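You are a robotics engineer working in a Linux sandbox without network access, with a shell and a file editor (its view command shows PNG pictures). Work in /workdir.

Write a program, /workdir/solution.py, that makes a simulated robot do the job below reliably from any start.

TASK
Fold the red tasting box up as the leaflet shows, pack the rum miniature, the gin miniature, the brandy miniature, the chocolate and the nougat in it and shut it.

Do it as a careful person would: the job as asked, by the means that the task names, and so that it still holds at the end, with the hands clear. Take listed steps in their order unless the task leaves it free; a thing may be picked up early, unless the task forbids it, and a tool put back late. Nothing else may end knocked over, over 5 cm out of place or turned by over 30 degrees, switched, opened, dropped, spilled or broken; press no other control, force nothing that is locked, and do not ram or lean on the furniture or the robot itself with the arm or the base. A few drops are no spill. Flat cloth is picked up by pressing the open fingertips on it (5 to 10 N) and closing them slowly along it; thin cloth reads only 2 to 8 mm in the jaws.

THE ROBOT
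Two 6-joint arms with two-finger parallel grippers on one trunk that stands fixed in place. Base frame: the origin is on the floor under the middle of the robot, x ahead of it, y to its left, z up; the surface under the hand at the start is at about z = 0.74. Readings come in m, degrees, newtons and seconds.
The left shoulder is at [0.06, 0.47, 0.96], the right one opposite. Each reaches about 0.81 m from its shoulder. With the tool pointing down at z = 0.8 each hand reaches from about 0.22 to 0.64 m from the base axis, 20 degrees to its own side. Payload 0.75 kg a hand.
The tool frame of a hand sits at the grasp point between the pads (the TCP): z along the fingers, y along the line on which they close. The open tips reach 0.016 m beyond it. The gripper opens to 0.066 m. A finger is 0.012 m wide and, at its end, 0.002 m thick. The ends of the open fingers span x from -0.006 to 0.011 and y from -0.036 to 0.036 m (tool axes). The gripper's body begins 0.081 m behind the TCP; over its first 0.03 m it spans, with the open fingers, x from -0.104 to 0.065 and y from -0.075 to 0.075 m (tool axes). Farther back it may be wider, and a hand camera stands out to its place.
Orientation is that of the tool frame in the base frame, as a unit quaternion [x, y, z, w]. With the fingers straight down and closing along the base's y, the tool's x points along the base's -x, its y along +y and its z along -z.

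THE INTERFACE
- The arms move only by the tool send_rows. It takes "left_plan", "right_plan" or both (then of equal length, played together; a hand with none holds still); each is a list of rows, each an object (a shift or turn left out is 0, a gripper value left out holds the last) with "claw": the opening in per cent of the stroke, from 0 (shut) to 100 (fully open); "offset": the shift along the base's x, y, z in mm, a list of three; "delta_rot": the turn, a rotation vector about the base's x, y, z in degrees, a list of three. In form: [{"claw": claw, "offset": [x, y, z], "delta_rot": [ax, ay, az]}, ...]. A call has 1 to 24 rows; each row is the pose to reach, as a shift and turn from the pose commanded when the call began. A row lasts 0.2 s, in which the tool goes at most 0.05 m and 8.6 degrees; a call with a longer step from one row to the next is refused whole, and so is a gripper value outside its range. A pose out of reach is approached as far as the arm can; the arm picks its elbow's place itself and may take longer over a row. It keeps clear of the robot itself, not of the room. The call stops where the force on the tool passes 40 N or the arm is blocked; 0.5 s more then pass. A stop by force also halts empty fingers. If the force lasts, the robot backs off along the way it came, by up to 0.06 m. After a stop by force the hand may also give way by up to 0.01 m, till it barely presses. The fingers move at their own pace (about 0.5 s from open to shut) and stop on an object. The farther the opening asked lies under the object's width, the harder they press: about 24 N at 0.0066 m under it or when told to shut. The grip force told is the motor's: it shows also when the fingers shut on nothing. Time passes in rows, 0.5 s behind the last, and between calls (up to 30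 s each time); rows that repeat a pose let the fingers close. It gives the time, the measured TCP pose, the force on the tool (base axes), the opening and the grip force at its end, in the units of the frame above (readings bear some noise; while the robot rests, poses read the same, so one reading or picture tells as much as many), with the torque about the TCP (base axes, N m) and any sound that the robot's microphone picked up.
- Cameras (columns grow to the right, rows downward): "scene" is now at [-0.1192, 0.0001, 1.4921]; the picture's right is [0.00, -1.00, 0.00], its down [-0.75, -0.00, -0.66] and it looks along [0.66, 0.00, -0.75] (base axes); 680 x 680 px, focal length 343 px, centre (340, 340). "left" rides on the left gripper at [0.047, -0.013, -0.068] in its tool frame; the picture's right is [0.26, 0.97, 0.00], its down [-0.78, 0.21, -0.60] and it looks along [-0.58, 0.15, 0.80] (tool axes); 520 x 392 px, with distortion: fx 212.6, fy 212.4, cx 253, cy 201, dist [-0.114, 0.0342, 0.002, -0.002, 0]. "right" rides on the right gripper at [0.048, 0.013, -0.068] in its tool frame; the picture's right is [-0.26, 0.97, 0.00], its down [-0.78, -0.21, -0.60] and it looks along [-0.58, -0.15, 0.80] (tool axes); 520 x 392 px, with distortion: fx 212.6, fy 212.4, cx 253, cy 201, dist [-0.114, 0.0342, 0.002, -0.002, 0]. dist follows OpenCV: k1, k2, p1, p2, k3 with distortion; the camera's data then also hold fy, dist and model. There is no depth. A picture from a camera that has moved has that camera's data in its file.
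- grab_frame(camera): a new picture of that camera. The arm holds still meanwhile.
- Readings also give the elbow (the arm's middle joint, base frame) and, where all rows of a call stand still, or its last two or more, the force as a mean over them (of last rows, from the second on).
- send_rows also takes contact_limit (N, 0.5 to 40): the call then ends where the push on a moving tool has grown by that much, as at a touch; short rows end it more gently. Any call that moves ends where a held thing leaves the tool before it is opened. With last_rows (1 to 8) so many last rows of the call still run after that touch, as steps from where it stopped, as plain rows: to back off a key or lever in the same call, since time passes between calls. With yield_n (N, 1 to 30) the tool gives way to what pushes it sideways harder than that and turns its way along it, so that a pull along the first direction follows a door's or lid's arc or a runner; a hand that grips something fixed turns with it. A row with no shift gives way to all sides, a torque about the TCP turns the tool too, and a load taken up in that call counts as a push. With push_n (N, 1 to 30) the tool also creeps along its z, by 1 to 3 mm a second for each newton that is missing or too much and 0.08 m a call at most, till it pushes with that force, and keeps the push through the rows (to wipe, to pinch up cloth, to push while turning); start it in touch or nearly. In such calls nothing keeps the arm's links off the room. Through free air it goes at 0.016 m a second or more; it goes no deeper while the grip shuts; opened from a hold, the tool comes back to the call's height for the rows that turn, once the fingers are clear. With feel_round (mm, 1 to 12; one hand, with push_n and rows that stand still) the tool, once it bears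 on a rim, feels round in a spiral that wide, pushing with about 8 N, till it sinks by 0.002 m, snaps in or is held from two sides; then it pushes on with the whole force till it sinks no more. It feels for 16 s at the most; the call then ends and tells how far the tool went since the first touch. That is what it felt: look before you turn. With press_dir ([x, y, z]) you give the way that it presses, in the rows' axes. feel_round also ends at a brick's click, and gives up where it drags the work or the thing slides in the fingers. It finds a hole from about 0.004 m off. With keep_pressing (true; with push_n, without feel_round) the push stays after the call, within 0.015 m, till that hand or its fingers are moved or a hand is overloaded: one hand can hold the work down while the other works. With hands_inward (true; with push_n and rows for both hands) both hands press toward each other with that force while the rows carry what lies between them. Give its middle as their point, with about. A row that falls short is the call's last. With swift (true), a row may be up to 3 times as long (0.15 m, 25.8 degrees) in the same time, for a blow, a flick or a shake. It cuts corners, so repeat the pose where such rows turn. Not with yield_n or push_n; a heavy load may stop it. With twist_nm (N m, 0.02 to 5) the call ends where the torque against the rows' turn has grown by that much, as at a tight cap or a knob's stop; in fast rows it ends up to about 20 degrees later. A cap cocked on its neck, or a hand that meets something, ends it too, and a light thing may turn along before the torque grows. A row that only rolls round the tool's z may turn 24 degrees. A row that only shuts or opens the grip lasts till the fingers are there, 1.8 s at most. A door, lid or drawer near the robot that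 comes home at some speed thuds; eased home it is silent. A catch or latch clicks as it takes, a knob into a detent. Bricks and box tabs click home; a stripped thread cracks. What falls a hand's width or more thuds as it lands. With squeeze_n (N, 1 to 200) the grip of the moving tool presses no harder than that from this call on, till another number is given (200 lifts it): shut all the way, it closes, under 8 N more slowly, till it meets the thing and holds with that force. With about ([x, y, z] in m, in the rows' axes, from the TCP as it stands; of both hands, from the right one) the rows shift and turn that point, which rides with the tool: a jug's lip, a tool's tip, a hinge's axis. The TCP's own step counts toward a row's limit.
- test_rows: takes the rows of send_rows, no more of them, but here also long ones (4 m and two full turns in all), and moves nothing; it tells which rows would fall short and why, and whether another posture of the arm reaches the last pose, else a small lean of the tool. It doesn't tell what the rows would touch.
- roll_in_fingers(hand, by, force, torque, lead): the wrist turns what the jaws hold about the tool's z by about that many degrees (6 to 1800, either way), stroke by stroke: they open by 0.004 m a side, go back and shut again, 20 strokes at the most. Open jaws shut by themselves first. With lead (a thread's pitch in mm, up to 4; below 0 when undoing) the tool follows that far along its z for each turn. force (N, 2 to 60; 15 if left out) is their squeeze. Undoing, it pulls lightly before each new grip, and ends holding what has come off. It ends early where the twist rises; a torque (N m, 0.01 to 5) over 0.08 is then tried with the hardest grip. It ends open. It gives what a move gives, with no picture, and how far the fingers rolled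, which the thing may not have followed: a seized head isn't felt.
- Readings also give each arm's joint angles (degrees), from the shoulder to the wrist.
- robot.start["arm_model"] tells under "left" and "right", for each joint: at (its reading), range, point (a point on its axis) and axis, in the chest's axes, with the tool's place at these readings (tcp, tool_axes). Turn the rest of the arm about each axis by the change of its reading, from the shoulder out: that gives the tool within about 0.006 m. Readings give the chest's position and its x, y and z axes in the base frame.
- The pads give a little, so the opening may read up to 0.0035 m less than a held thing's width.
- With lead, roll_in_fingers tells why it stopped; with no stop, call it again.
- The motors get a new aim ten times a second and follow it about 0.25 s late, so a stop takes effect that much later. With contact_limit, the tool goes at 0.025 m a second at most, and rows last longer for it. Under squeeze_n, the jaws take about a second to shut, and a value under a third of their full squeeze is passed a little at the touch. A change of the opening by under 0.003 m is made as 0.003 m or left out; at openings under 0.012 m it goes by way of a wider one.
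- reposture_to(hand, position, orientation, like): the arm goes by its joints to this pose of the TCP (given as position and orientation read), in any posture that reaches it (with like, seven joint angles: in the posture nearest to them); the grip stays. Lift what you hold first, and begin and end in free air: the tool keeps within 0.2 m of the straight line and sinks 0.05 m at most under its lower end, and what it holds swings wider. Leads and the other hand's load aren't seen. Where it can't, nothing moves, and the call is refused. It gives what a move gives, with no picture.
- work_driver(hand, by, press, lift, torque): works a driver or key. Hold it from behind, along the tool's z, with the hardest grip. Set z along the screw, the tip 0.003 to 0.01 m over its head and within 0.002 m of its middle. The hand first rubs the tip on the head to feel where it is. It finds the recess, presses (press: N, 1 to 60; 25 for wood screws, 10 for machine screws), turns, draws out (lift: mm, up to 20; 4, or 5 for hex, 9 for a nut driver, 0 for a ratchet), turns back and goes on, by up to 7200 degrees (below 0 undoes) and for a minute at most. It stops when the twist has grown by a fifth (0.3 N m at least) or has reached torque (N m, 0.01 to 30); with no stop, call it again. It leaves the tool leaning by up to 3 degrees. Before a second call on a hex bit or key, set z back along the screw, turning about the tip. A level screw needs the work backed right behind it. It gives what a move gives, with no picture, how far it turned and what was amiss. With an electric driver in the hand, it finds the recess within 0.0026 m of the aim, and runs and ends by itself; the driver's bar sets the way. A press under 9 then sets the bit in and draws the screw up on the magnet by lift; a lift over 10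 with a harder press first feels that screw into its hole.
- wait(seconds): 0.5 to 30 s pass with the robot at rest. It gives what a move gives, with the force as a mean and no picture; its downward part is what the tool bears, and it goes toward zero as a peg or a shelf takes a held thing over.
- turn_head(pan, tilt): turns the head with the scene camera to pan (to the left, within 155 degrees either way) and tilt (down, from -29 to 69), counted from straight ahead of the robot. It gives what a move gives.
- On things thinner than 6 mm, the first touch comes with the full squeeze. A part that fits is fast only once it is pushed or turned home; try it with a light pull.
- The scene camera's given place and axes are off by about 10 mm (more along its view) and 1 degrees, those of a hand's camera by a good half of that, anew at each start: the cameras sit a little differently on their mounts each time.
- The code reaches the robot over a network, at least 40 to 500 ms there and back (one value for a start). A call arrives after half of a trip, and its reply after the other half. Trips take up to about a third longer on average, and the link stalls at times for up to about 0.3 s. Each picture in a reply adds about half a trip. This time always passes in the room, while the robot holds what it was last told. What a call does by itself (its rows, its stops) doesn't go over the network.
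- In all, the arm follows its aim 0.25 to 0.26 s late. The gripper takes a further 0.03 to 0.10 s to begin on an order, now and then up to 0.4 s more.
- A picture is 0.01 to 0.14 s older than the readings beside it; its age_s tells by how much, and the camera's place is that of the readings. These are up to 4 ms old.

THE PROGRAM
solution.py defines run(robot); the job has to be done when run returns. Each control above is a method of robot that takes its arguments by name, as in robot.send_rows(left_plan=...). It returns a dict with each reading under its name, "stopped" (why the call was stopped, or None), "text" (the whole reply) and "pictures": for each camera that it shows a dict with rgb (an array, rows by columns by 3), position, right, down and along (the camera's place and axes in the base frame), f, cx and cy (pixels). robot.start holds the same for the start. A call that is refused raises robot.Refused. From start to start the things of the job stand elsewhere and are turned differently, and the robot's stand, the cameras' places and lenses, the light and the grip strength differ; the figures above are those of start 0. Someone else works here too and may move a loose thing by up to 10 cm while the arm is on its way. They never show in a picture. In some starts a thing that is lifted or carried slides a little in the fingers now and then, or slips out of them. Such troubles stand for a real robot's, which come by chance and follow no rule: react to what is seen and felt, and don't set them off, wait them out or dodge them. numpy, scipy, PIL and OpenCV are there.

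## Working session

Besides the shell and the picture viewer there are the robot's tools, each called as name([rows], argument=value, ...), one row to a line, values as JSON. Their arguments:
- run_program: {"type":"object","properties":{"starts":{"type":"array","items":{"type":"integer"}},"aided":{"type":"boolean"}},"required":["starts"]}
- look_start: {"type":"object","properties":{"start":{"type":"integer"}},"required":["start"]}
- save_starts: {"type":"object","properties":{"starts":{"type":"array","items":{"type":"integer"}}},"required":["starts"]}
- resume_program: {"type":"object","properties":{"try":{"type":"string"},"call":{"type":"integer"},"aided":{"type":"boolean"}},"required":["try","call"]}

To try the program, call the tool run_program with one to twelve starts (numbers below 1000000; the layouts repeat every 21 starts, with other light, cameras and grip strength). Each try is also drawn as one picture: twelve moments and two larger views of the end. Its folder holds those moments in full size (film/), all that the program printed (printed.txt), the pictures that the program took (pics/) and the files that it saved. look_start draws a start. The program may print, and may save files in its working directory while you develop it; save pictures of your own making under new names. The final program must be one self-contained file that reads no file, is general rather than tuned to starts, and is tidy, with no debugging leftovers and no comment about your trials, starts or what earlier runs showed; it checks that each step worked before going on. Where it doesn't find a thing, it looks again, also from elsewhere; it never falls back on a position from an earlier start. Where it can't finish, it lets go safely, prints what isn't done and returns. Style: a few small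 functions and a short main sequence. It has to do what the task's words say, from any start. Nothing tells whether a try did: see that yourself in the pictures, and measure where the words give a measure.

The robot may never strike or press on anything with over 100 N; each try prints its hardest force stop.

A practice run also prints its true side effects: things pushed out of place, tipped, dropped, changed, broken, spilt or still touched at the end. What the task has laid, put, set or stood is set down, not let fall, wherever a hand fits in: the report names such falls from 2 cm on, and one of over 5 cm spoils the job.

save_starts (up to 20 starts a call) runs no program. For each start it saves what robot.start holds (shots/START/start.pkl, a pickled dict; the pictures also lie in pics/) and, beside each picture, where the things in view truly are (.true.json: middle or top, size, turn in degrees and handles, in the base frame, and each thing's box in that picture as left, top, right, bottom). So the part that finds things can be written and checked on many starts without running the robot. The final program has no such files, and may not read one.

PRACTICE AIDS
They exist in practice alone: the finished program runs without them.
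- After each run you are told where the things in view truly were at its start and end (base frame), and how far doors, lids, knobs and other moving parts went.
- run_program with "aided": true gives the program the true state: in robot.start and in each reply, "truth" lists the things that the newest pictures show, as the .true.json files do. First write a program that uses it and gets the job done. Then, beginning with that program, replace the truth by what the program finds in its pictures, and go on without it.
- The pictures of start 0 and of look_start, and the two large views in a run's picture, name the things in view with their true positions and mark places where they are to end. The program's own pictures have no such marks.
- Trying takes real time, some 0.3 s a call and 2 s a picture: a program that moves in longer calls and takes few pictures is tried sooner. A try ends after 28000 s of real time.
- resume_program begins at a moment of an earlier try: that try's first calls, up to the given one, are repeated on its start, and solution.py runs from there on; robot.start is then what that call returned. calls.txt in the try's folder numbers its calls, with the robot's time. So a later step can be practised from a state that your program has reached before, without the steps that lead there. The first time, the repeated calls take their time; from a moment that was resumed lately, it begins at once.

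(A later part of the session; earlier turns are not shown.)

```bash
cd /workdir && cat src/a_base.py src/c_rig.py
```

```text
"""Folds the red tasting box, packs it and shuts it.

Lengths are in mm, angles in degrees and forces in N; heights count from the table top. The work is laid out for a lid
that lies to the robot's left. Where it lies to the right, readings, pictures and moves pass through a mirror."""
import re
from collections import namedtuple
from contextlib import suppress
from itertools import product

import cv2
import numpy as np
from scipy.ndimage import map_coordinates
from scipy.spatial.transform import Rotation

X, Y, UP = np.eye(3)
TABLE_HEIGHT = 740.0


class Failed(Exception):
    """A step can't be finished."""


class Halted(Failed):
    """The robot cut a move short."""


# ------------------------------------------------------------------------------------------------ geometry
def sind(angle):
    return np.sin(np.radians(angle))


def cosd(angle):
    return np.cos(np.radians(angle))


def unit(vector):
    return np.asarray(vector, float) / np.linalg.norm(vector)


def turn(vector):
    """The rotation matrix of a rotation vector."""
    return cv2.Rodrigues(np.radians(vector))[0]


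def rotvec(matrix):
    return np.degrees(Rotation.from_matrix(matrix).as_rotvec())


def wrapped(angle):
    return (angle + 180) % 360 - 180


def near(a, b, mm, degrees):
    """Whether two places (x, y, yaw, ...) are about the same."""
    return np.hypot(a[0] - b[0], a[1] - b[1]) < mm and abs(wrapped(a[2] - b[2])) < degrees


def frame(z, x=None, y=None):
    """Axes with the given z, and x or y as near to the given direction as can be."""
    z = unit(z)
    y = unit(np.cross(z, x) if y is None else y - z * (y @ z))
    return np.column_stack([np.cross(y, z), y, z])


def leaning(toward, angle):
    """Straight down, tipped by angle toward a level direction."""
    return unit(toward) * sind(angle) - UP * cosd(angle)


def lying(x, y, yaw, z=0.0):
    """The pose (origin, axes) of a thing that lies level."""
    return np.array([x, y, z], float), turn(UP * yaw)


def nudged(pose, error):
    return pose[0] + error[:3], Rotation.from_rotvec(np.radians(error[3:])).as_matrix() @ pose[1]


# ------------------------------------------------------------------------------------------------ the arms' build
LIMITS = np.array([[-175, 175], [-104, 70], [25, 178], [-175, 175], [-105, 126], [-175, 175]], float)
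LINKS = np.array([[0, 0, 0], [59.5, 0, 300], [0, 0, 200], [0, 0, 100], [0, 0, 100], [0, 0, 100]])
WRIST_UP = np.array([0, 0, 0, 0, 9999, 0])
OPEN = 66.0
TIP = np.array([3.2, 0, 15.5])


def shoulder(side):
    return np.array([60, 470 * side, 960 - TABLE_HEIGHT])


def joints(side, place, axes, like=WRIST_UP):
    """Joint angles for a tool pose, in the wrist posture nearest to like; None if the arm is too short."""
    wrist = place - 200 * axes[:, 2] - shoulder(side)
    upper, fore, skew = np.hypot(59.5, 300), 300, np.arctan2(59.5, 300)
    c = (wrist @ wrist - upper ** 2 - fore ** 2) / (2 * upper * fore)
    if abs(c) > 1:
        return None
    bend = np.arccos(c)
    lift = np.arctan2(np.hypot(*wrist[:2]), wrist[2]) - np.arctan2(fore * np.sin(bend), upper + fore * c) - skew
    pan, lift, elbow = np.degrees([np.arctan2(wrist[1], wrist[0]), lift, bend + skew])
    rest = (turn(UP * pan) @ turn(Y * (lift + elbow))).T @ axes
    postures = np.degrees([[-side * np.arctan2(s * rest[1, 2], s * rest[0, 2]), s * np.arccos(np.clip(rest[2, 2], -1, 1)),
                            -side * np.arctan2(s * rest[2, 1], -s * rest[2, 0])] for s in (1, -1)])
    return np.r_[-side * pan, lift, elbow, min(postures, key=lambda v: np.square(v - like[3:]).sum())]


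def chain(side, q):
    """A point on each joint's axis, those axes, and the tool's pose, for joint angles q."""
    place, axes, points, hinges = shoulder(side), np.eye(3), [], []
    for angle, hinge, link in zip(q, (-side * UP, Y, Y, -side * UP, Y, -side * UP), LINKS):
        points.append(place)
        hinges.append(axes @ hinge)
        axes = axes @ turn(hinge * angle)
        place = place + axes @ link
    return np.array(points), np.array(hinges), (place, axes)


def wind_up(side, q, load):
    """Degrees by which the soft joints' aims must lead for the tool to exert load = [force, torque about the TCP]."""
    points, hinges, (place, _) = chain(side, q)
    return ((np.cross(place - points, load[:3]) + load[3:]) * hinges).sum(1) * [0.45, 0.25, 0.22, 0.8, 0.36, 1.5] / 1000


def droop(side, q):
    """Degrees by which each joint sinks under the arm's own weight."""
    points, hinges, (place, axes) = chain(side, q)
    masses = ((1, 0.3 * points[1] + 0.7 * points[2], 0.8), (2, points[3], 0.85), (4, place - 110 * axes[:, 2], 0.85))
    torque = sum((np.cross(at - points, -9.8 * kg * UP) * hinges).sum(1) * (np.arange(6) <= k) for k, at, kg in masses)
    return torque * [0, 0.125, 0.19, 0.6, 0.2, 0] / 1000


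# ------------------------------------------------------------------------------------------------ the things' shapes
BOARD = 3.0
Panel = namedtuple("Panel", "parent crease away outline")


def both_halves(half):
    return half + [(-x, y) for x, y in half[::-1]]


def blank_panels():
    """The flat blank: the origin is the bottom's middle and y runs toward the lid. Outlines go anticlockwise."""
    panels = {
        "bottom": (None, (0, 0), (0, 1), both_halves([(101.5, -76.5), (101.5, 76.5)])),
        "front": ("bottom", (0, -76.5), (0, -1), both_halves([(102.6, -124), (102.6, -76.5)])),
        "rim": ("front", (0, -124), (0, -1), both_halves([(98.5, -131), (99, -124)])),
        "inner": ("rim", (0, -131), (0, -1), both_halves(
            [(38.3, -177.1), (40.3, -180), (71.4, -180), (73.4, -177.1), (95.8, -177.1), (98.5, -131)])),
        "back": ("bottom", (0, 76.5), (0, 1), both_halves([(101, 76.5), (101, 124)])),
        "lid": ("back", (0, 124), (0, 1), both_halves([(97.3, 124), (97.3, 268.3)])),
        "flap": ("lid", (0, 268.3), (0, 1), both_halves([(92.2, 268.3), (80.3, 307.7)])),
    }
    for s, tag in ((-1, "near "), (1, "far ")):
        for name, parent, crease, away, outline in (
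            ("side", "bottom", (101.5, 0), (1, 0), [(101.5, -73.5), (149.3, -73.5), (149.3, 73.5), (101.5, 73.5)]),
            ("front ear", tag + "side", (126, -73.5), (0, -1),
             [(104.8, -132.9), (137.4, -132.9), (147.4, -112.6), (147.4, -73.5), (104.8, -73.5)]),
            ("back ear", tag + "side", (126, 73.5), (0, 1),
             [(104.8, 73.5), (147.4, 73.5), (147.4, 109.1), (137.4, 129.1), (104.8, 129.1)]),
            ("wing", "lid", (97.3, 200), (1, 0), [(97.3, 131.2), (107.6, 134.4), (118.4, 143.8), (127.7, 157.3),
                                                  (136.8, 175.3), (136.8, 245.9), (97.3, 261.4)]),
        ):
            panels[tag + name] = (parent, (s * crease[0], crease[1]), (s * away[0], away[1]),
                                  [(s * x, y) for x, y in outline[::s]])
    return {name: Panel(parent, np.array([*crease, 0.0]), np.array([*away, 0.0]), np.pad(outline, ((0, 0), (0, 1))))
            for name, (parent, crease, away, outline) in panels.items()}


PANELS = blank_panels()
BOX_STATE = ["x", "y", "yaw"] + list(PANELS)[1:]


def panel_poses(box):
    """For a state of the box, each panel's pose, which carries points of the flat blank into the room."""
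    poses = {"bottom": lying(*box[:3], BOARD / 2)}
    for name, angle in zip(BOX_STATE[3:], box[3:]):
        parent, crease, away, _ = PANELS[name]
        origin, axes = poses[parent]
        fold = turn([angle * away[1], -angle * away[0], 0])
        poses[name] = origin + axes @ (crease - fold @ crease), axes @ fold
    return poses


def within(outline, points):
    """Which points lie within a flat outline's convex hull."""
    hull = cv2.convexHull(np.float32(outline[:, :2]))[:, 0]
    sides, to = np.roll(hull, -1, 0) - hull, points[:, None, :2] - hull
    return (sides[:, 0] * to[..., 1] >= sides[:, 1] * to[..., 0]).all(1)


def rim_samples(outline):
    """Points along an outline, the direction it runs in at each, and whether it is a cut edge there."""
    points, runs = [], []
    for a, b in zip(outline, np.roll(outline, -1, 0)):
        n = int(np.linalg.norm(b - a) / 4)
        points += [a + (b - a) * (i + 0.5) / n for i in range(n)]
        runs += [unit(b - a)] * n
    beyond = points + np.cross(runs, UP)
    return np.array(points), np.array(runs), ~np.any([within(p.outline, beyond) for p in PANELS.values()], axis=0)


RIMS = {name: rim_samples(panel.outline) for name, panel in PANELS.items()}


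def prism(half, low, high):
    """The corners of an upright prism that is symmetric about the x axis."""
    return np.array([(x, s * y, z) for x, y in half for s in (1, -1) for z in (low, high)], float)


Item = namedtuple("Item", "colours solids width middle symmetry squeeze")
BOTTLE = [prism([(-46.5, 20.5), (15, 20.5), (28, 8)], 1, 19), prism([(-37.5, 16), (6.5, 16)], 20, 20),
          prism([(29, 7), (46.5, 7)], 5, 15)]
CARTON = [prism([(-42.5, 18), (42.5, 18)], 0, 19)]
ITEMS = {**{f"{drink} miniature": Item((colour, "white", "gold"), BOTTLE, 42, -10, (0,), 200)
            for drink, colour in (("rum", "amber"), ("gin", "blue"), ("brandy", "green"))},
         **{sweet: Item((colour,), CARTON, 36, 0, (0, 180), 6) for sweet, colour in (("chocolate", "black"), ("nougat", "cream"))}}


# ------------------------------------------------------------------------------------------------ moving
# An aim: a true tool pose (in the box's frame unless on_box is false), an opening, and the load the tool is to exert.
Aim = namedtuple("Aim", "place axes opening load on_box", defaults=(None, np.zeros(6), True))
JOINT_FRICTION = np.array([0.2, 0.75, 0.4, 0.08, 0.08, 0.28])
# An arm's errors are its joints' offsets, its shoulder's shift and its camera's tilt: how large, and how much a move adds.
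ARM_DOUBT = [1.2, 0.5, 0.6, 3.5, 2.2, 3, 7, 5, 2, 0.3, 0.3]
ARM_DRIFT = [0.03] * 3 + [0.12] * 3 + [0.5, 0.5, 0.3, 0, 0]
GRIPPER_BODY = np.array([(x, y, -81) for x in (-104, -20, 65) for y in (-75, 0, 75)] + [(65, -30, -55), (65, 30, -55)])
BASE_PLATE_EDGE, BASE_PLATE_TOP, TABLE_EDGE = 190, 93, 295


def tip_aim(point, axes, opening=0.0, finger=0, force=(0, 0, 0), twist=(0, 0, 0)):
    """The aim that puts a fingertip (finger 1 or -1; 0 is midway between them) at a point, pushing with a force."""
    lever = axes @ (TIP + Y * finger * opening / 2)
    return Aim(point - lever, axes, opening, np.r_[force, np.cross(lever, force) + twist])


def placed(aim, pose):
    """An aim given in a thing's frame, in the room."""
    origin, axes = pose
    return Aim(origin + axes @ aim.place, axes @ aim.axes, aim.opening, (aim.load.reshape(2, 3) @ axes.T).ravel(), False)


def shifted(aim, by):
    return aim._replace(place=aim.place + by, load=np.zeros(6))


def opened(aim, opening, rows=3):
    """Rows that stay at an aim while the fingers move."""
    return [aim._replace(opening=opening)] * rows


def in_short_steps(start, rows):
    steps, (place, axes) = [], start
    for to, to_axes, opening in rows:
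        spin = rotvec(to_axes @ axes.T)
        n = int(max(np.linalg.norm(to - place) / 47, np.linalg.norm(spin) / 8.2)) + 1
        steps += [(place + t * (to - place), turn(t * spin) @ axes, opening) for t in np.arange(1, n + 1) / n]
        place, axes = to, to_axes
    return steps


class Arm:
    """One arm: its readings, and moves of its true tool pose that allow for its errors, droop and friction."""

    def __init__(self, rig, name, part):
        self.rig, self.name, self.part = rig, name, part
        self.side = rig.flip * (1 if name == "left" else -1)
        self.read(rig.robot.start)
        self.sent = chain(self.side, self.q - droop(self.side, self.q))[2][0], frame(-UP, x=-X)
        self.aim, self.lead, self.seen_at, self.reset = Aim(*self.told, self.width, on_box=False), np.zeros(6), self.q, False
        pic = picture(rig.robot.start["pictures"][name], rig.flip)
        self.nominal = (pic.pose[0] - self.told[0]) @ self.told[1], self.told[1].T @ pic.pose[1]
        self.mount, self.table = find_mount(pic, self.nominal, self.width), table_colour(pic)

    def read(self, reply):
        mirror = np.array([1, self.rig.flip, 1])
        self.told = (1000 * mirror * reply[self.name + "_position"] - TABLE_HEIGHT * UP,
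                     Rotation.from_quat(reply[self.name + "_orientation"]).as_matrix() * np.outer(mirror, mirror))
        self.q = self.exact_angles(self.told, np.delete(reply[self.name + "_joint angles"], 2), 0.3)
        self.width, self.grip = 1000 * reply[self.name + "_grip_width"], reply[self.name + "_grasp_force"]

    def exact_angles(self, pose, rough, within_degrees):
        q = joints(self.side, *pose, rough)
        return rough if q is None or np.abs(q - rough).max() > within_degrees else q

    def true_pose(self, q, x):
        place, axes = chain(self.side, q + x[self.part][:6])[2]
        return place + x[self.part][6:9], axes

    def here(self):
        return Aim(*self.true_pose(self.q, self.rig.x), self.aim.opening, on_box=False)

    def motor_angles(self, aim, like):
        error = self.rig.x[self.part]
        q = joints(self.side, aim.place - error[6:9], aim.axes, like + error[:6])
        if q is None:
            raise Failed(f"the {self.name} arm is too short")
        return q - error[:6]

    def room(self, *path):
        """Roughly how many mm a path keeps from the joints' ends and the robot's base plate."""
        aims = [self.rig.in_room(aim) for aim in path]
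        try:
            angles = np.unwrap([self.motor_angles(aim, WRIST_UP) for aim in aims], period=360, axis=0)
        except Failed:
            return -200
        margins = []
        for aim, q in zip(aims, angles):
            q = q + wind_up(self.side, q, aim.load) - droop(self.side, q)
            body = aim.place + GRIPPER_BODY @ aim.axes.T
            plate = np.maximum(body[:, 0] - BASE_PLATE_EDGE, body[:, 2] - BASE_PLATE_TOP).min() - 12
            margins.append(min(plate, 3 * np.minimum(q - LIMITS[:, 0], LIMITS[:, 1] - q).min()) - 0.02 * abs(q[5]))
        return min(margins)

    def rows(self, path, step, swing):
        """Poses to command so that the true tool follows a path."""
        rows, q = [], self.motor_angles(self.aim, self.q)
        for aim in map(self.rig.in_room, path):
            last, aim = self.aim, aim._replace(opening=self.aim.opening) if aim.opening is None else aim
            spin = rotvec(aim.axes @ last.axes.T)
            n = int(max(np.linalg.norm(aim.place - last.place) / step, np.linalg.norm(spin) / swing,
                        np.linalg.norm((aim.load - last.load)[:3]) / 5)) + 1
            for t in np.arange(1, n + 1) / n:
                place, opening, load = ((1 - t) * last[k] + t * aim[k] for k in (0, 2, 3))
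                before, q = q, self.motor_angles(Aim(place, turn(t * spin) @ last.axes), q)
                self.lead = np.clip(self.lead + 10 * (q - before), -JOINT_FRICTION, JOINT_FRICTION)
                self.ordered = q + wind_up(self.side, q, load) - droop(self.side, q) + self.lead
                rows.append((*chain(self.side, self.ordered)[2], opening))
            self.aim = aim
        return rows

    def message(self, rows):
        flip = self.rig.flip
        return [{"offset": ((place - self.sent[0]) * [1, flip, 1]).tolist(),
                 "delta_rot": (rotvec(axes @ self.sent[1].T) * [flip, 1, flip]).tolist(),
                 "claw": float(np.clip(100 * opening / OPEN, 0, 100))} for place, axes, opening in rows]

    def work(self, *path, **options):
        """Follows a path on which the hand may touch something."""
        self.rig.move({self: path}, **options)

    def go(self, *path, **options):
        """Follows a path through free air, and learns from where the arm comes to rest."""
        before = self.q
        if self.rig.move({self: path}, **options):
            gain = 1 if self.reset else np.where(np.abs(self.q - before) > 0.15, 0.5, 0.2)
            self.sent, self.reset = chain(self.side, self.ordered - gain * self.miss())[2], False

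    def miss(self):
        return self.motor_angles(self.aim, self.q) - self.q

    def gap(self):
        return np.linalg.norm(self.here().place - self.aim.place)

    def check_arrival(self, within_mm):
        if self.gap() > within_mm:
            self.aim = self.here()
            raise Halted(f"the {self.name} hand doesn't get to its place")

    def settle(self, aim, within_mm=1.5):
        for _ in range(5):
            self.go(aim, step=6, swing=2)
            if self.gap() < within_mm:
                return
            self.lead = np.clip(self.lead + 3 * self.miss(), -JOINT_FRICTION, JOINT_FRICTION)
        self.check_arrival(8)

    def reachable(self, aim):
        """An aim drawn toward the shoulder as far as the arm needs."""
        inward = 5 * unit((shoulder(self.side) - aim.place) * (X + Y))
        while np.linalg.norm(aim.place - 200 * aim.axes[:, 2] - shoulder(self.side)) > 585:
            aim = shifted(aim, inward)
        return aim

    def travel(self, aim, height=110, **options):
        """Goes to an aim, crossing with the TCP at a height or over it and the wrist turning within its range."""
        aim = self.rig.in_room(aim)
        if np.linalg.norm((aim.place - self.aim.place)[:2]) < 30 and np.linalg.norm(rotvec(aim.axes @ self.aim.axes.T)) < 50:
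            return self.go(aim, **options)
        start, end = (self.reachable(shifted(a, UP * max(0, height - a.place[2]))) for a in (self.aim, aim))
        first, last = self.motor_angles(start, self.q), self.motor_angles(end, WRIST_UP)
        way = [self.reachable(end._replace(place=(1 - t) * start.place + t * end.place,
                                           axes=self.true_pose((1 - t) * first + t * last, self.rig.x)[1]))
               for t in (0.25, 0.5, 0.75, 1)]
        self.go(start, *way, aim, **options)

    def let_go(self, opening=OPEN, rise=60):
        """Eases off, opens the fingers and rises."""
        here = shifted(self.here(), 2 * UP)
        dip = max(0, opening - self.width) / 2 * abs(here.axes[2, 1])
        self.work(here, *opened(shifted(here, dip * UP), opening), step=4)
        self.work(self.reachable(shifted(self.aim, rise * UP)), step=15, squeeze_n=200)

    def step_aside(self, height=110):
        home = np.array([330, 420 * self.side, 260])
        if np.linalg.norm(self.aim.place - home) > 1:
            self.travel(Aim(home, frame(-UP, x=-X), OPEN, on_box=False), height)

    def eye(self, pic):
        """The true pose of this hand's camera for a picture, as a function of the estimate."""
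        axes = pic.pose[1] @ self.nominal[1].T
        q = self.exact_angles((pic.pose[0] - axes @ self.nominal[0], axes), self.q, 2)

        def pose(x):
            place, axes = self.true_pose(q, x)
            axes = axes @ turn([*x[self.part][9:], 0])
            return place + axes @ self.mount[0], axes @ self.mount[1]
        return pose


class Rig:
    """The robot, with a running estimate x of the box's state and of the arms' and the scene camera's errors."""

    def __init__(self, robot):
        n = len(BOX_STATE)
        self.robot, self.clicks, self.spots, self.unsure = robot, 0, {}, {}
        self.flip, box = find_blank(robot)
        self.start_over(box)
        self.arms = Arm(self, "left", slice(n, n + 11)), Arm(self, "right", slice(n + 11, n + 22))
        self.left, self.right = self.arms[::self.flip]

    def start_over(self, box):
        self.x = np.r_[box, np.zeros(28)]
        self.cov = np.diag(np.square(np.r_[30, 30, 4, [0.1] * len(box[3:]), ARM_DOUBT, ARM_DOUBT, [15] * 3, [1.3] * 3]))

    @property
    def box(self):
        return self.x[:len(BOX_STATE)]

    def angle(self, hinge):
        return self.x[BOX_STATE.index(hinge)]

    def in_room(self, aim):
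        return placed(aim, lying(*self.box[:3])) if aim.on_box else aim

    def call(self, control, **arguments):
        reply = getattr(self.robot, control)(**arguments)
        self.clicks += "".join(re.findall("heard:.*", reply["text"])).count("click")
        for arm in self.arms if "left_position" in reply else ():
            arm.read(reply)
        return reply

    def wait(self, seconds):
        self.call("wait", seconds=seconds)

    def move(self, paths, step=30, swing=6, **options):
        """Plays each arm's path; false if a pose was out of reach. Goes on where card only slid through the fingers."""
        plans, reached, slips = {arm: arm.rows(path, step, swing) for arm, path in paths.items()}, True, 0
        while any(plans.values()):
            plans = {arm: in_short_steps(arm.sent, rows) for arm, rows in plans.items()}
            n = max(map(len, plans.values()))
            plans = {arm: rows + rows[-1:] * (n - len(rows)) for arm, rows in plans.items()}
            reply = self.call("send_rows", **{arm.name + "_plan": arm.message(rows[:24]) for arm, rows in plans.items()}, **options)
            if reply["stopped"]:
                done, slips = int(re.search(r"\d+|$", reply["stopped"])[0] or 1) - 1, slips + 1
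                plans = {arm: plans[arm][done:] if arm in plans else [(*arm.sent, arm.aim.opening)] for arm in self.arms}
                for arm in self.arms:
                    arm.sent, arm.reset = arm.told, True
                if "held thing" not in reply["stopped"] or slips > 6:
                    for arm in self.arms:
                        arm.aim = arm.here()._replace(opening=plans[arm][0][2])
                    raise Halted(reply["stopped"])
                continue
            for arm, rows in plans.items():
                arm.sent = rows[:24][-1][:2]
                if f"{arm.name} hand out of reach" in reply["text"] or "push_n" in options:
                    arm.sent, arm.reset, reached = arm.told, True, False
            plans = {arm: rows[24:] for arm, rows in plans.items()}
        for arm in () if reached else paths:
            arm.check_arrival(25)
        return reached

    def look(self, arm=None):
        """A picture from a hand's camera or the scene camera, and that camera's pose as a function of the estimate."""
        camera = arm.name if arm else "scene"
        pic = picture(self.call("grab_frame", camera=camera)["pictures"][camera], self.flip)
        eye = arm.eye(pic) if arm else lambda x: nudged(pic.pose, x[-6:])
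        return pic._replace(pose=eye(self.x)), eye

    def forget(self, name, value, doubt):
        i = BOX_STATE.index(name)
        self.cov[i], self.cov[:, i] = 0, 0
        self.x[i], self.cov[i, i] = value, doubt ** 2

    def expect(self, angles, doubt):
        """Notes the angles that some hinges should now have; a large doubt has the next look search for them."""
        for name, angle in angles.items():
            self.forget(name, angle, min(doubt, 6))
            if doubt > 6:
                self.unsure[name] = doubt

    def fit(self, views, reaches, arm=None):
        if arm:
            moved, arm.seen_at = min(1, np.abs(arm.q - arm.seen_at).max() / 15 + 0.1), arm.q
            self.cov[arm.part, arm.part] += moved * np.diag(np.square(ARM_DRIFT))
        self.x, self.cov, shares = fit_box(views, self.x, self.cov, reaches)
        return shares

    def follow(self, arm=None, slack=120):
        """Finds the box anew with the scene camera and, if an arm is given, with its camera too."""
        views = [self.look(), *([self.look(arm)] if arm else [])]
        box, share = match_box(views[0][0], self.box, slack, np.arange(-slack // 4, slack // 4 + 1, 1.5))
        if share < 0.15 and slack > 40:
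            raise Failed("the box is out of sight")
        for name, value, doubt in zip(BOX_STATE, box if share > 0.15 else self.box, slack / np.array([2.5, 2.5, 12])):
            self.forget(name, value, doubt)
        self.fit(views[:1], (5, 3, 2))
        while self.unsure:
            name, doubt = self.unsure.popitem()
            self.forget(name, match_hinge([pic for pic, _ in views], self.box, name, doubt), 6)
        if arm:
            self.fit(views[1:], (12, 7, 4, 2.5, 2), arm)


def find_blank(robot):
    """Whether to mirror (-1) or not (1), and the flat blank's state."""
    data, middle = robot.start["pictures"]["scene"], np.r_[400, np.zeros(len(BOX_STATE) - 1)]
    for pan in (0, 25, -25, 0):
        box, share = match_box(picture(data, 1), middle, 300, range(0, 360, 4))
        if share > 0.5:
            flip = 1 if cosd(box[2]) > 0 else -1
            box[1:3] = flip * box[1], wrapped(box[2] if flip > 0 else 180 - box[2])
            return flip, box
        robot.turn_head(pan=pan, tilt=55)
        data = robot.grab_frame(camera="scene")["pictures"]["scene"]
    raise Failed("the flat box isn't to be seen")


def clear_view(rig, but=None, height=110):
    for arm in rig.arms:
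        if arm is not but:
            arm.step_aside(height)


def look_round(rig, arm):
    """Fits the estimate to a hand's views from several sides; tells how well each of them then fits."""
    out, views = arm.side * Y, []
    for x, y, z, axes in ((400, 200, 220, frame(-UP, x=out)), (330, 110, 150, frame(-UP, x=-X)),
                          (380, 120, 120, frame(leaning(-out, 35), x=-X)), (450, 140, 120, frame(-UP, x=X + out)),
                          (370, 80, 130, frame(leaning(-X, 25), x=out)), (370, 60, 110, frame(-UP, x=-out - X / 2))):
        arm.travel(Aim(x * X + y * out + z * UP, axes, OPEN, on_box=False))
        views.append(rig.look(arm))
    arm.step_aside()
    rig.follow()
    return rig.fit(views, (60, 45, 30, 22, 14, 8, 5, 3, 3), arm)


def calibrate(rig):
    """Learns the arms' and cameras' errors by looking at the flat blank from several sides."""
    clear_view(rig)
    for _ in range(3):
        rig.start_over(rig.box)
        if all(min(look_round(rig, arm)) > 0.6 for arm in rig.arms):
            return
    raise Failed("the hands' views of the blank don't agree")
```

```bash
cd /workdir && cat src/d_fold.py
```

```text
# ------------------------------------------------------------------------------------------------ folding
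Crease = namedtuple("Crease", "at out facing width")
GRIP_REACH = 20


def drag_path(rig, arm, goal):
    """The room that a shut hand has to press on the box and drag it to a goal, and its path, with trailing fingers if it can."""
    poses = [lying(*state) for state in np.linspace(rig.box[:3], goal, 9)]

    def option(across, along, lean):
        points = [origin + axes @ [across, along, BOARD] for origin, axes in poses]
        force = 8 * (points[-1] - points[0]) / (np.linalg.norm(points[-1] - points[0]) + 3) - 13 * UP
        hand = frame(leaning(-X, lean), x=arm.side * Y)
        aims = [tip_aim(point, axes @ hand, force=force)._replace(on_box=False) for point, (_, axes) in zip(points, poses)]
        room = min(arm.room(*aims), points[0][0] - TABLE_EDGE)
        return min(room, 12) + 0.2 * lean - 0.01 * abs(across), room, aims

    inside = 5 if 20 < rig.angle("front") < 80 else -35
    alongs = (inside + 250,) if arm is rig.left else (inside, -150) if rig.angle("inner") < 5 else (inside,)
    return max((option(across, along, lean) for along in alongs for across in (0, -30, 30, -62, 62) for lean in (0, 20)),
               key=lambda o: o[0])[1:]


def bring(rig, x, y, mm=12, degrees=4):
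    """Slides the box under the fingertips to a place, square to the robot."""
    for tries in range(8):
        if near(rig.box, (x, y, 0), mm, degrees):
            return
        before, mm = rig.box[:3].copy(), min(mm, 14)
        ways = {arm: drag_path(rig, arm, before + (1.05 + 0.15 * tries) * ([x, y, 0] - before)) for arm in rig.arms}
        paths = {arm: path for arm, (room, path) in ways.items() if room >= min(0, max(way[0] for way in ways.values()))}
        for arm in rig.arms:
            arm.travel(shifted(paths[arm][0], 65 * UP)) if arm in paths else arm.step_aside()
        rig.follow()
        if near(rig.box, before, 8, 4):
            with suppress(Halted):
                rig.move({arm: [shifted(path[0], 4 * UP), shifted(path[0], 3 * UP), path[0]] for arm, path in paths.items()})
                rig.move({arm: path + path[-1:] * 2 for arm, path in paths.items()}, step=12, push_n=11, press_dir=[0, 0, -1])
            rig.move({arm: [shifted(arm.here(), 3 * UP), shifted(arm.here(), 65 * UP)] for arm in paths}, step=15)
            rig.follow(slack=200)
    raise Failed("the box won't slide to its place")


def straddle(crease, inset, tilt, opening, rise=0.0, press=0.0, shove=0.0, twist=0.0):
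    """The hand across a crease: one fingertip on the board inset from it, the hand's body tilted inward."""
    axes = frame(leaning(crease.out, tilt), x=crease.facing)
    return tip_aim(crease.at - inset * crease.out + UP * (BOARD / 2 + rise + 2.4 * sind(tilt)), axes, opening,
                   -np.sign(axes[:, 1] @ crease.out), -press * UP - shove * crease.out, twist * np.cross(crease.out, UP))


def pinch(crease, angle, press, twist=0.0):
    """The shut hand over the edge of a panel that stands at angle, pressing its crease down."""
    along = crease.out * cosd(angle) + UP * sind(angle)
    return tip_aim(crease.at + GRIP_REACH * along, frame(-along, x=crease.facing), force=-press * UP,
                   twist=np.cross(twist * crease.out + GRIP_REACH * press * along, UP))


def crease_of(arm, name, along):
    """The crease of a panel that lies flat, at a point along it, with the hand turned the easier way round."""
    _, at, out, outline = PANELS[name]
    run, width = np.abs(np.cross(out, UP)), ((outline - at) @ out).max()
    return max((Crease(at + along * run + BOARD / 2 * UP, out, s * run, width) for s in (1, -1)),
               key=lambda crease: arm.room(*[straddle(crease, 0, tilt, OPEN) for tilt in (0, 25, 48)]))


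def prise(rig, arm, crease, angle):
    """Pins the board beside a crease with one fingertip and levers the panel's edge up with the other."""
    opening, tilt = 9 + crease.width * cosd(angle), -3 if angle < 6 else 0
    wide = min(OPEN, opening + 10 * (angle > 6))
    arm.go(straddle(crease, 5, 0, wide, 25))
    arm.settle(straddle(crease, 5, tilt / 2, wide, 4))
    down = straddle(crease, 5, tilt, opening, press=20, shove=2)
    down = down._replace(load=down.load * [1, 1, 1, 0.6, 0.6, 0.6])
    arm.work(down, down, *opened(down, 0), squeeze_n=13)
    for tilt in (14, 28, 42):
        arm.work(*opened(straddle(crease, 0, tilt, arm.width, press=21, shove=5, twist=250), 0, 1), swing=2.5)
        if arm.grip < 4 or arm.width < 8:
            return
    rig.wait(3)


def astride(arm, crease, angle):
    """Lowers the open fingers on either side of a raised panel."""
    reach = crease.width * cosd(angle)
    opening, inset = min(OPEN, 16 + abs(reach)), 6 + max(0, -reach) - 12 * max(0, cosd(angle))
    arm.go(straddle(crease, inset, 0, opening, 55))
    arm.settle(straddle(crease, inset, 0, opening, GRIP_REACH * sind(angle) - 1.5), 1.2)


def overbend(rig, arm, crease, angle, seconds, peak):
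    """Takes a raised panel by its faces and holds it bent far over, so that it springs back to nearly upright."""
    astride(arm, crease, angle)
    arm.work(*opened(arm.aim, 0), squeeze_n=200)
    arm.work(pinch(crease, 90, 4, 100), *[pinch(crease, a, 7, 200) for a in (105, 120, peak)], swing=4)
    rig.wait(seconds)
    arm.work(pinch(crease, 115, 4), pinch(crease, 92, 2))


def fold_up(rig, arm, name, along, station, enough, seconds, peak=137):
    """Raises a flat panel, with the box at a station, till it stays at least at the angle enough."""
    for _ in range(12):
        if rig.angle(name) > enough:
            return
        bring(rig, *station, 5)
        clear_view(rig, arm)
        crease = crease_of(arm, name, along)
        hover = straddle(crease, 5, 0, 50, 58)
        if np.linalg.norm(rig.in_room(hover).place - arm.aim.place) > 30:
            arm.travel(hover)
            rig.follow(arm)
        if not near(rig.box, (*station[:2], 0), station[2] + 5, 7):
            continue
        bending = rig.angle(name) > 27
        with suppress(Halted):
            overbend(rig, arm, crease, rig.angle(name), seconds, peak) if bending else prise(rig, arm, crease, rig.angle(name))
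        arm.let_go(40 if bending else OPEN, 45)
        arm.travel(hover)
        rig.expect({name: peak - 57 if bending else 22}, 25)
        rig.follow(arm)
    raise Failed(f"the {name} won't stay up")


def hold_down(arm, point, axes, opening, newtons):
    press = tip_aim(np.array(point, float), axes, opening, force=-newtons * UP)
    arm.travel(shifted(press, 80 * UP))
    arm.go(shifted(press, 4 * UP))
    arm.work(press)


def fold_sides(rig):
    fold_up(rig, rig.right, "near side", -20, (430, -118, 15), 72, 15)
    fold_up(rig, rig.right, "far side", -30, (335, -100, 25), 72, 15)


def on_ear(side, end, flip, angle, opening, rise=0.0, off=0.0):
    """The hand over the top edge of an ear that has swung in by angle."""
    along = np.array([-side * sind(angle), end * cosd(angle), 0])
    return tip_aim([side * (101.5 + off), end * 73.5, 32 + rise] + 35 * along, frame(-UP, x=flip * along), opening)


def fold_ear(rig, arm, side, end, start):
    """Grips an ear that stands at about start and swings it in, well past square; false if it wasn't held throughout."""
    flip = max((1, -1), key=lambda f: arm.room(*[on_ear(side, end, f, a, 0) for a in range(0, 151, 15)]))
    arm.travel(on_ear(side, end, flip, start, 34, 45, 5))
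    rig.follow(arm)
    try:
        arm.settle(on_ear(side, end, flip, start, 34, 24, 5), 2)
        arm.work(on_ear(side, end, flip, start, 34, 0, 5), step=8)
        arm.work(*opened(arm.aim, 0), squeeze_n=20)
        held = arm.width > 1
        if held:
            arm.work(*[on_ear(side, end, flip, a, 0) for a in np.linspace(start + 10, 150, 8)], swing=7)
            rig.wait(5)
            held = arm.width > 1
            arm.work(*[on_ear(side, end, flip, a, 0) for a in (130, 110, 90)], swing=7)
    except Halted:
        held = False
    arm.let_go(30, 55)
    return held


def fold_ears(rig):
    bring(rig, 364, 4)
    for arm, holder, end, word, along in ((rig.right, rig.left, -1, "front", 200), (rig.left, rig.right, 1, "back", -150)):
        arm.step_aside()
        hold_down(holder, (10, along, BOARD), frame(-UP, x=holder.side * Y), OPEN, 12)
        for side, tag in ((1, "far"), (-1, "near")):
            name = f"{tag} {word} ear"
            if rig.angle(name) < 60 and not any(fold_ear(rig, arm, side, end, start) for start in (0, 0, 45, 75, 20)):
                raise Failed(f"the {name} won't fold")
            rig.expect({name: 86}, 5)
        holder.let_go()
    clear_view(rig)
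    rig.follow()


def at_front(x, u, z, lean, opening, finger, force=(0, 0)):
    """A fingertip u inside the front crease and z over it; finger 1 is the one toward the lid."""
    return tip_aim(np.array([x, u - 76.5, z + BOARD / 2]), frame(leaning(Y, lean), x=-X), opening, finger, (0, *force))


def fork(upper, lower, force):
    """The two fingertips at two points (u, z) about the front wall."""
    gap = np.subtract(upper, lower)
    return at_front(60, *upper, np.degrees(np.arctan2(gap[1], gap[0])), np.hypot(*gap), 1, force)


def raise_front(rig, arm):
    """Lifts the front wall by the bent inner wall, far enough for a finger to get under it."""
    flat, start = crease_of(arm, "inner", 0), rig.angle("front")

    def ridge(angle):
        return flat._replace(at=flat.at + 54.5 * ((1 - cosd(angle)) * Y + sind(angle) * UP))

    arm.travel(straddle(ridge(start), 0, 0, 44, 55), 135)
    astride(arm, ridge(start), start + rig.angle("inner"))
    arm.work(*opened(pinch(ridge(start), 90, 0), 0), step=4, squeeze_n=200)
    arm.work(*[pinch(ridge(a), 100, -7 * cosd(a)) for a in np.linspace(start, 68, 6)], step=6)
    rig.wait(3)
    arm.work(pinch(ridge(38), 95, 0), step=6)
    arm.let_go(30, 45)


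def roll_over(arm, holder):
    """Pushes the front wall nearly upright with one finger and rolls the inner wall over the ears with the other."""
    arm.travel(at_front(60, -115, 50, 60, 42, -1), 135)
    arm.go(at_front(60, -100, 16, 60, 42, -1), at_front(60, -80, 15, 60, 42, -1), step=20)
    arm.work(*[at_front(60, u, z, lean, 42, -1, force) for u, z, lean, force in (
        (-52, 15, 60, (1, 0)), (-36, 21, 62, (3, 0)), (-26, 28, 64, (4, 1)), (-17, 33, 65, (5, 1)))], step=6)
    for upper, lower, force in (((14, 66), (-12, 34), (4, -3)), ((28, 54), (-10, 33), (2, -7)), ((28, 38), (-9, 28), (-2, -7))):
        arm.work(fork(upper, lower, force), step=6)
    holder.let_go(0, 100)
    holder.go(shifted(holder.aim, 100 * Y))
    holder.travel(shifted(on_ridge(rise=45), [-20, 190, 0]))


def on_ridge(newtons=0, rise=0):
    return tip_aim(np.array([-72, -72, 54 + rise]), frame(leaning(X - 0.2 * Y, 11), x=Y), force=newtons * (0.06 * Y - UP))


def pinch_wall(arm):
    """Closes the fingers on the rolled wall, turning with the inner wall so that they don't have to slide on it."""
    arm.work(fork((29, 25), (-5, 12), (0, -4)), step=4)
    for upper in ((24, 22), (20, 18), (15, 14), (10, 12)):
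        arm.work(*opened(fork(upper, (-3, 12), (0, -9)), 0, 4), step=2, swing=2, squeeze_n=200)
    arm.work(*opened(fork((10, 12), (-3, 12), (0, -3)), 0, 6), squeeze_n=5)


def press_tabs(rig, arm, presser, newtons):
    """Presses on the pinched wall's ridge while the fingers stroke it down, and then with both hands."""
    presser.go(shifted(on_ridge(rise=35), [-20, 50, 0]))
    rig.expect({"front": 90, "rim": 55, "inner": 122, **{name: 89 for name in BOX_STATE if name.endswith(("side", "ear"))}}, 2)
    rig.follow(presser, 20)
    presser.settle(on_ridge(rise=20), 2)
    presser.settle(on_ridge(rise=7))
    presser.work(*[on_ridge(newtons * share) for share in (0.2, 0.4, 0.55, 0.7, 0.8, 0.9, 0.95, 1, 1, 1)])
    rig.wait(4)
    arm.work(at_front(60, 3.5, 7, 0, 0, 0, (0, -12)), step=2, squeeze_n=7)
    arm.work(*opened(at_front(60, 4, 14, 0, 0, 0), 26), squeeze_n=200)
    arm.work(at_front(60, 4, 62, 0, 26, 0), *opened(at_front(60, 4, 62, 0, 0, 0), 3))
    arm.settle(at_front(60, 4, 58, 0, 3, 0))
    arm.work(*[at_front(60, 4, 50, 0, 3, 0, (0, -f)) for f in (5, 12, 18, 20)], step=4)
    rig.wait(3)


def latch(rig, arm, holder, newtons):
    """Raises the front wall, rolls the inner wall over and presses it home; true if its tabs clicked."""
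    clicks = rig.clicks
    with suppress(Failed):
        hold_down(holder, (0, 15, BOARD), frame(leaning(-Y, 30), x=-Y), 40, 13)
        rig.follow(slack=40)
        if rig.angle("front") < 28:
            raise_front(rig, arm)
        roll_over(arm, holder)
        pinch_wall(arm)
        press_tabs(rig, arm, holder, newtons)
    arm.let_go(OPEN, 20)
    holder.let_go(0, 70)
    holder.work(shifted(holder.aim, 150 * Y))
    arm.let_go()
    return rig.clicks > clicks


def fold_front(rig):
    arm, holder = rig.right, rig.left
    if rig.angle("front") < 10:
        fold_up(rig, arm, "inner", 0, (360, 4, 18), 45, 8, 128)
    above = straddle(crease_of(arm, "inner", 0), 0, 0, OPEN, 110)
    for newtons in (26, 29, 31, 31):
        bring(rig, 368, 15)
        arm.travel(above, 135)
        if latch(rig, arm, holder, newtons):
            clear_view(rig, height=150)
            rig.expect({"front": 90, "rim": 88, "inner": 92}, 2)
            return rig.follow()
        holder.step_aside(150)
        arm.travel(above, 135)
        rig.expect({"near side": 83, "far side": 83}, 5)
        rig.expect({"inner": 78, "rim": 30, "front": 50}, 25)
        rig.follow(arm)
    raise Failed("the inner wall's tabs won't click into their slots")


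def crease_wings_and_flap(rig):
    for name, along, station in (("far wing", 10, (360, 15, 30)), ("flap", 0, (365, 10, 35)), ("near wing", 10, (442, 15, 16))):
        fold_up(rig, rig.left, name, along, station, 70, 8)


def lid_point(back, lid, r, off=0.0, x=0.0):
    """A point r from the lid's crease and off outside its middle plane, the lid's direction and its outward normal."""
    wall, along, outward = (Y * cosd(a) + UP * sind(a) for a in (back, back + lid, back + lid - 90))
    return [x, 76.5, BOARD / 2] + 47.5 * wall + r * along + off * outward, along, outward


def on_wing(flip, back, opening, rise=0.0, pull=0.0, lid=0.0):
    """The fingers on the near wing's faces, which pivots in them as the back wall rises."""
    point, along, outward = lid_point(back, lid, 105, 0, -97.3)
    up, slant = -outward * sind(81) - X * cosd(81), 90 - 0.67 * back - lid
    behind = cosd(slant) * along + sind(slant) * up
    return tip_aim(point + 25 * up + rise * behind, frame(-behind, y=flip * np.cross(along, up)), opening, force=pull * along)


def raise_back(rig):
    """Lifts the lid by its near wing, keeping it taut so that the back wall's crease takes the whole bend."""
    arm, holder = rig.left, rig.right
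    bring(rig, 385, 15)
    for _ in range(3):
        start = rig.angle("back")
        flip = max((1, -1), key=lambda f: arm.room(*[on_wing(f, a, 0) for a in (0, 45, 90)]))
        arm.travel(on_wing(flip, start, 30, 50), 110 + 2 * start)
        hold_down(holder, (20, 10, BOARD), frame(leaning(Y, 20), x=Y), 40, 12)
        rig.follow(arm, 40)
        with suppress(Halted):
            arm.settle(on_wing(flip, start, 30), 2)
            arm.work(*opened(arm.aim, 0, 5), squeeze_n=16)
            arm.work(*[on_wing(flip, a, 0, pull=3) for a in np.linspace(start, 90, 10)], on_wing(flip, 90, 0, pull=3, lid=3), step=15)
            rig.wait(5)
            arm.work(*[on_wing(flip, a, 0) for a in (80, 70, 60, 50)], step=15)
        arm.work(*opened(arm.aim, 25), arm.reachable(shifted(arm.aim._replace(opening=25), -50 * arm.aim.axes[:, 2])), step=15, squeeze_n=200)
        arm.step_aside(230)
        holder.let_go(40)
        holder.step_aside()
        rig.expect({"back": 42}, 25)
        rig.expect({"lid": 1}, 2)
        rig.follow()
        if rig.angle("back") > 30:
            return
    raise Failed("the back wall won't stay up")
```

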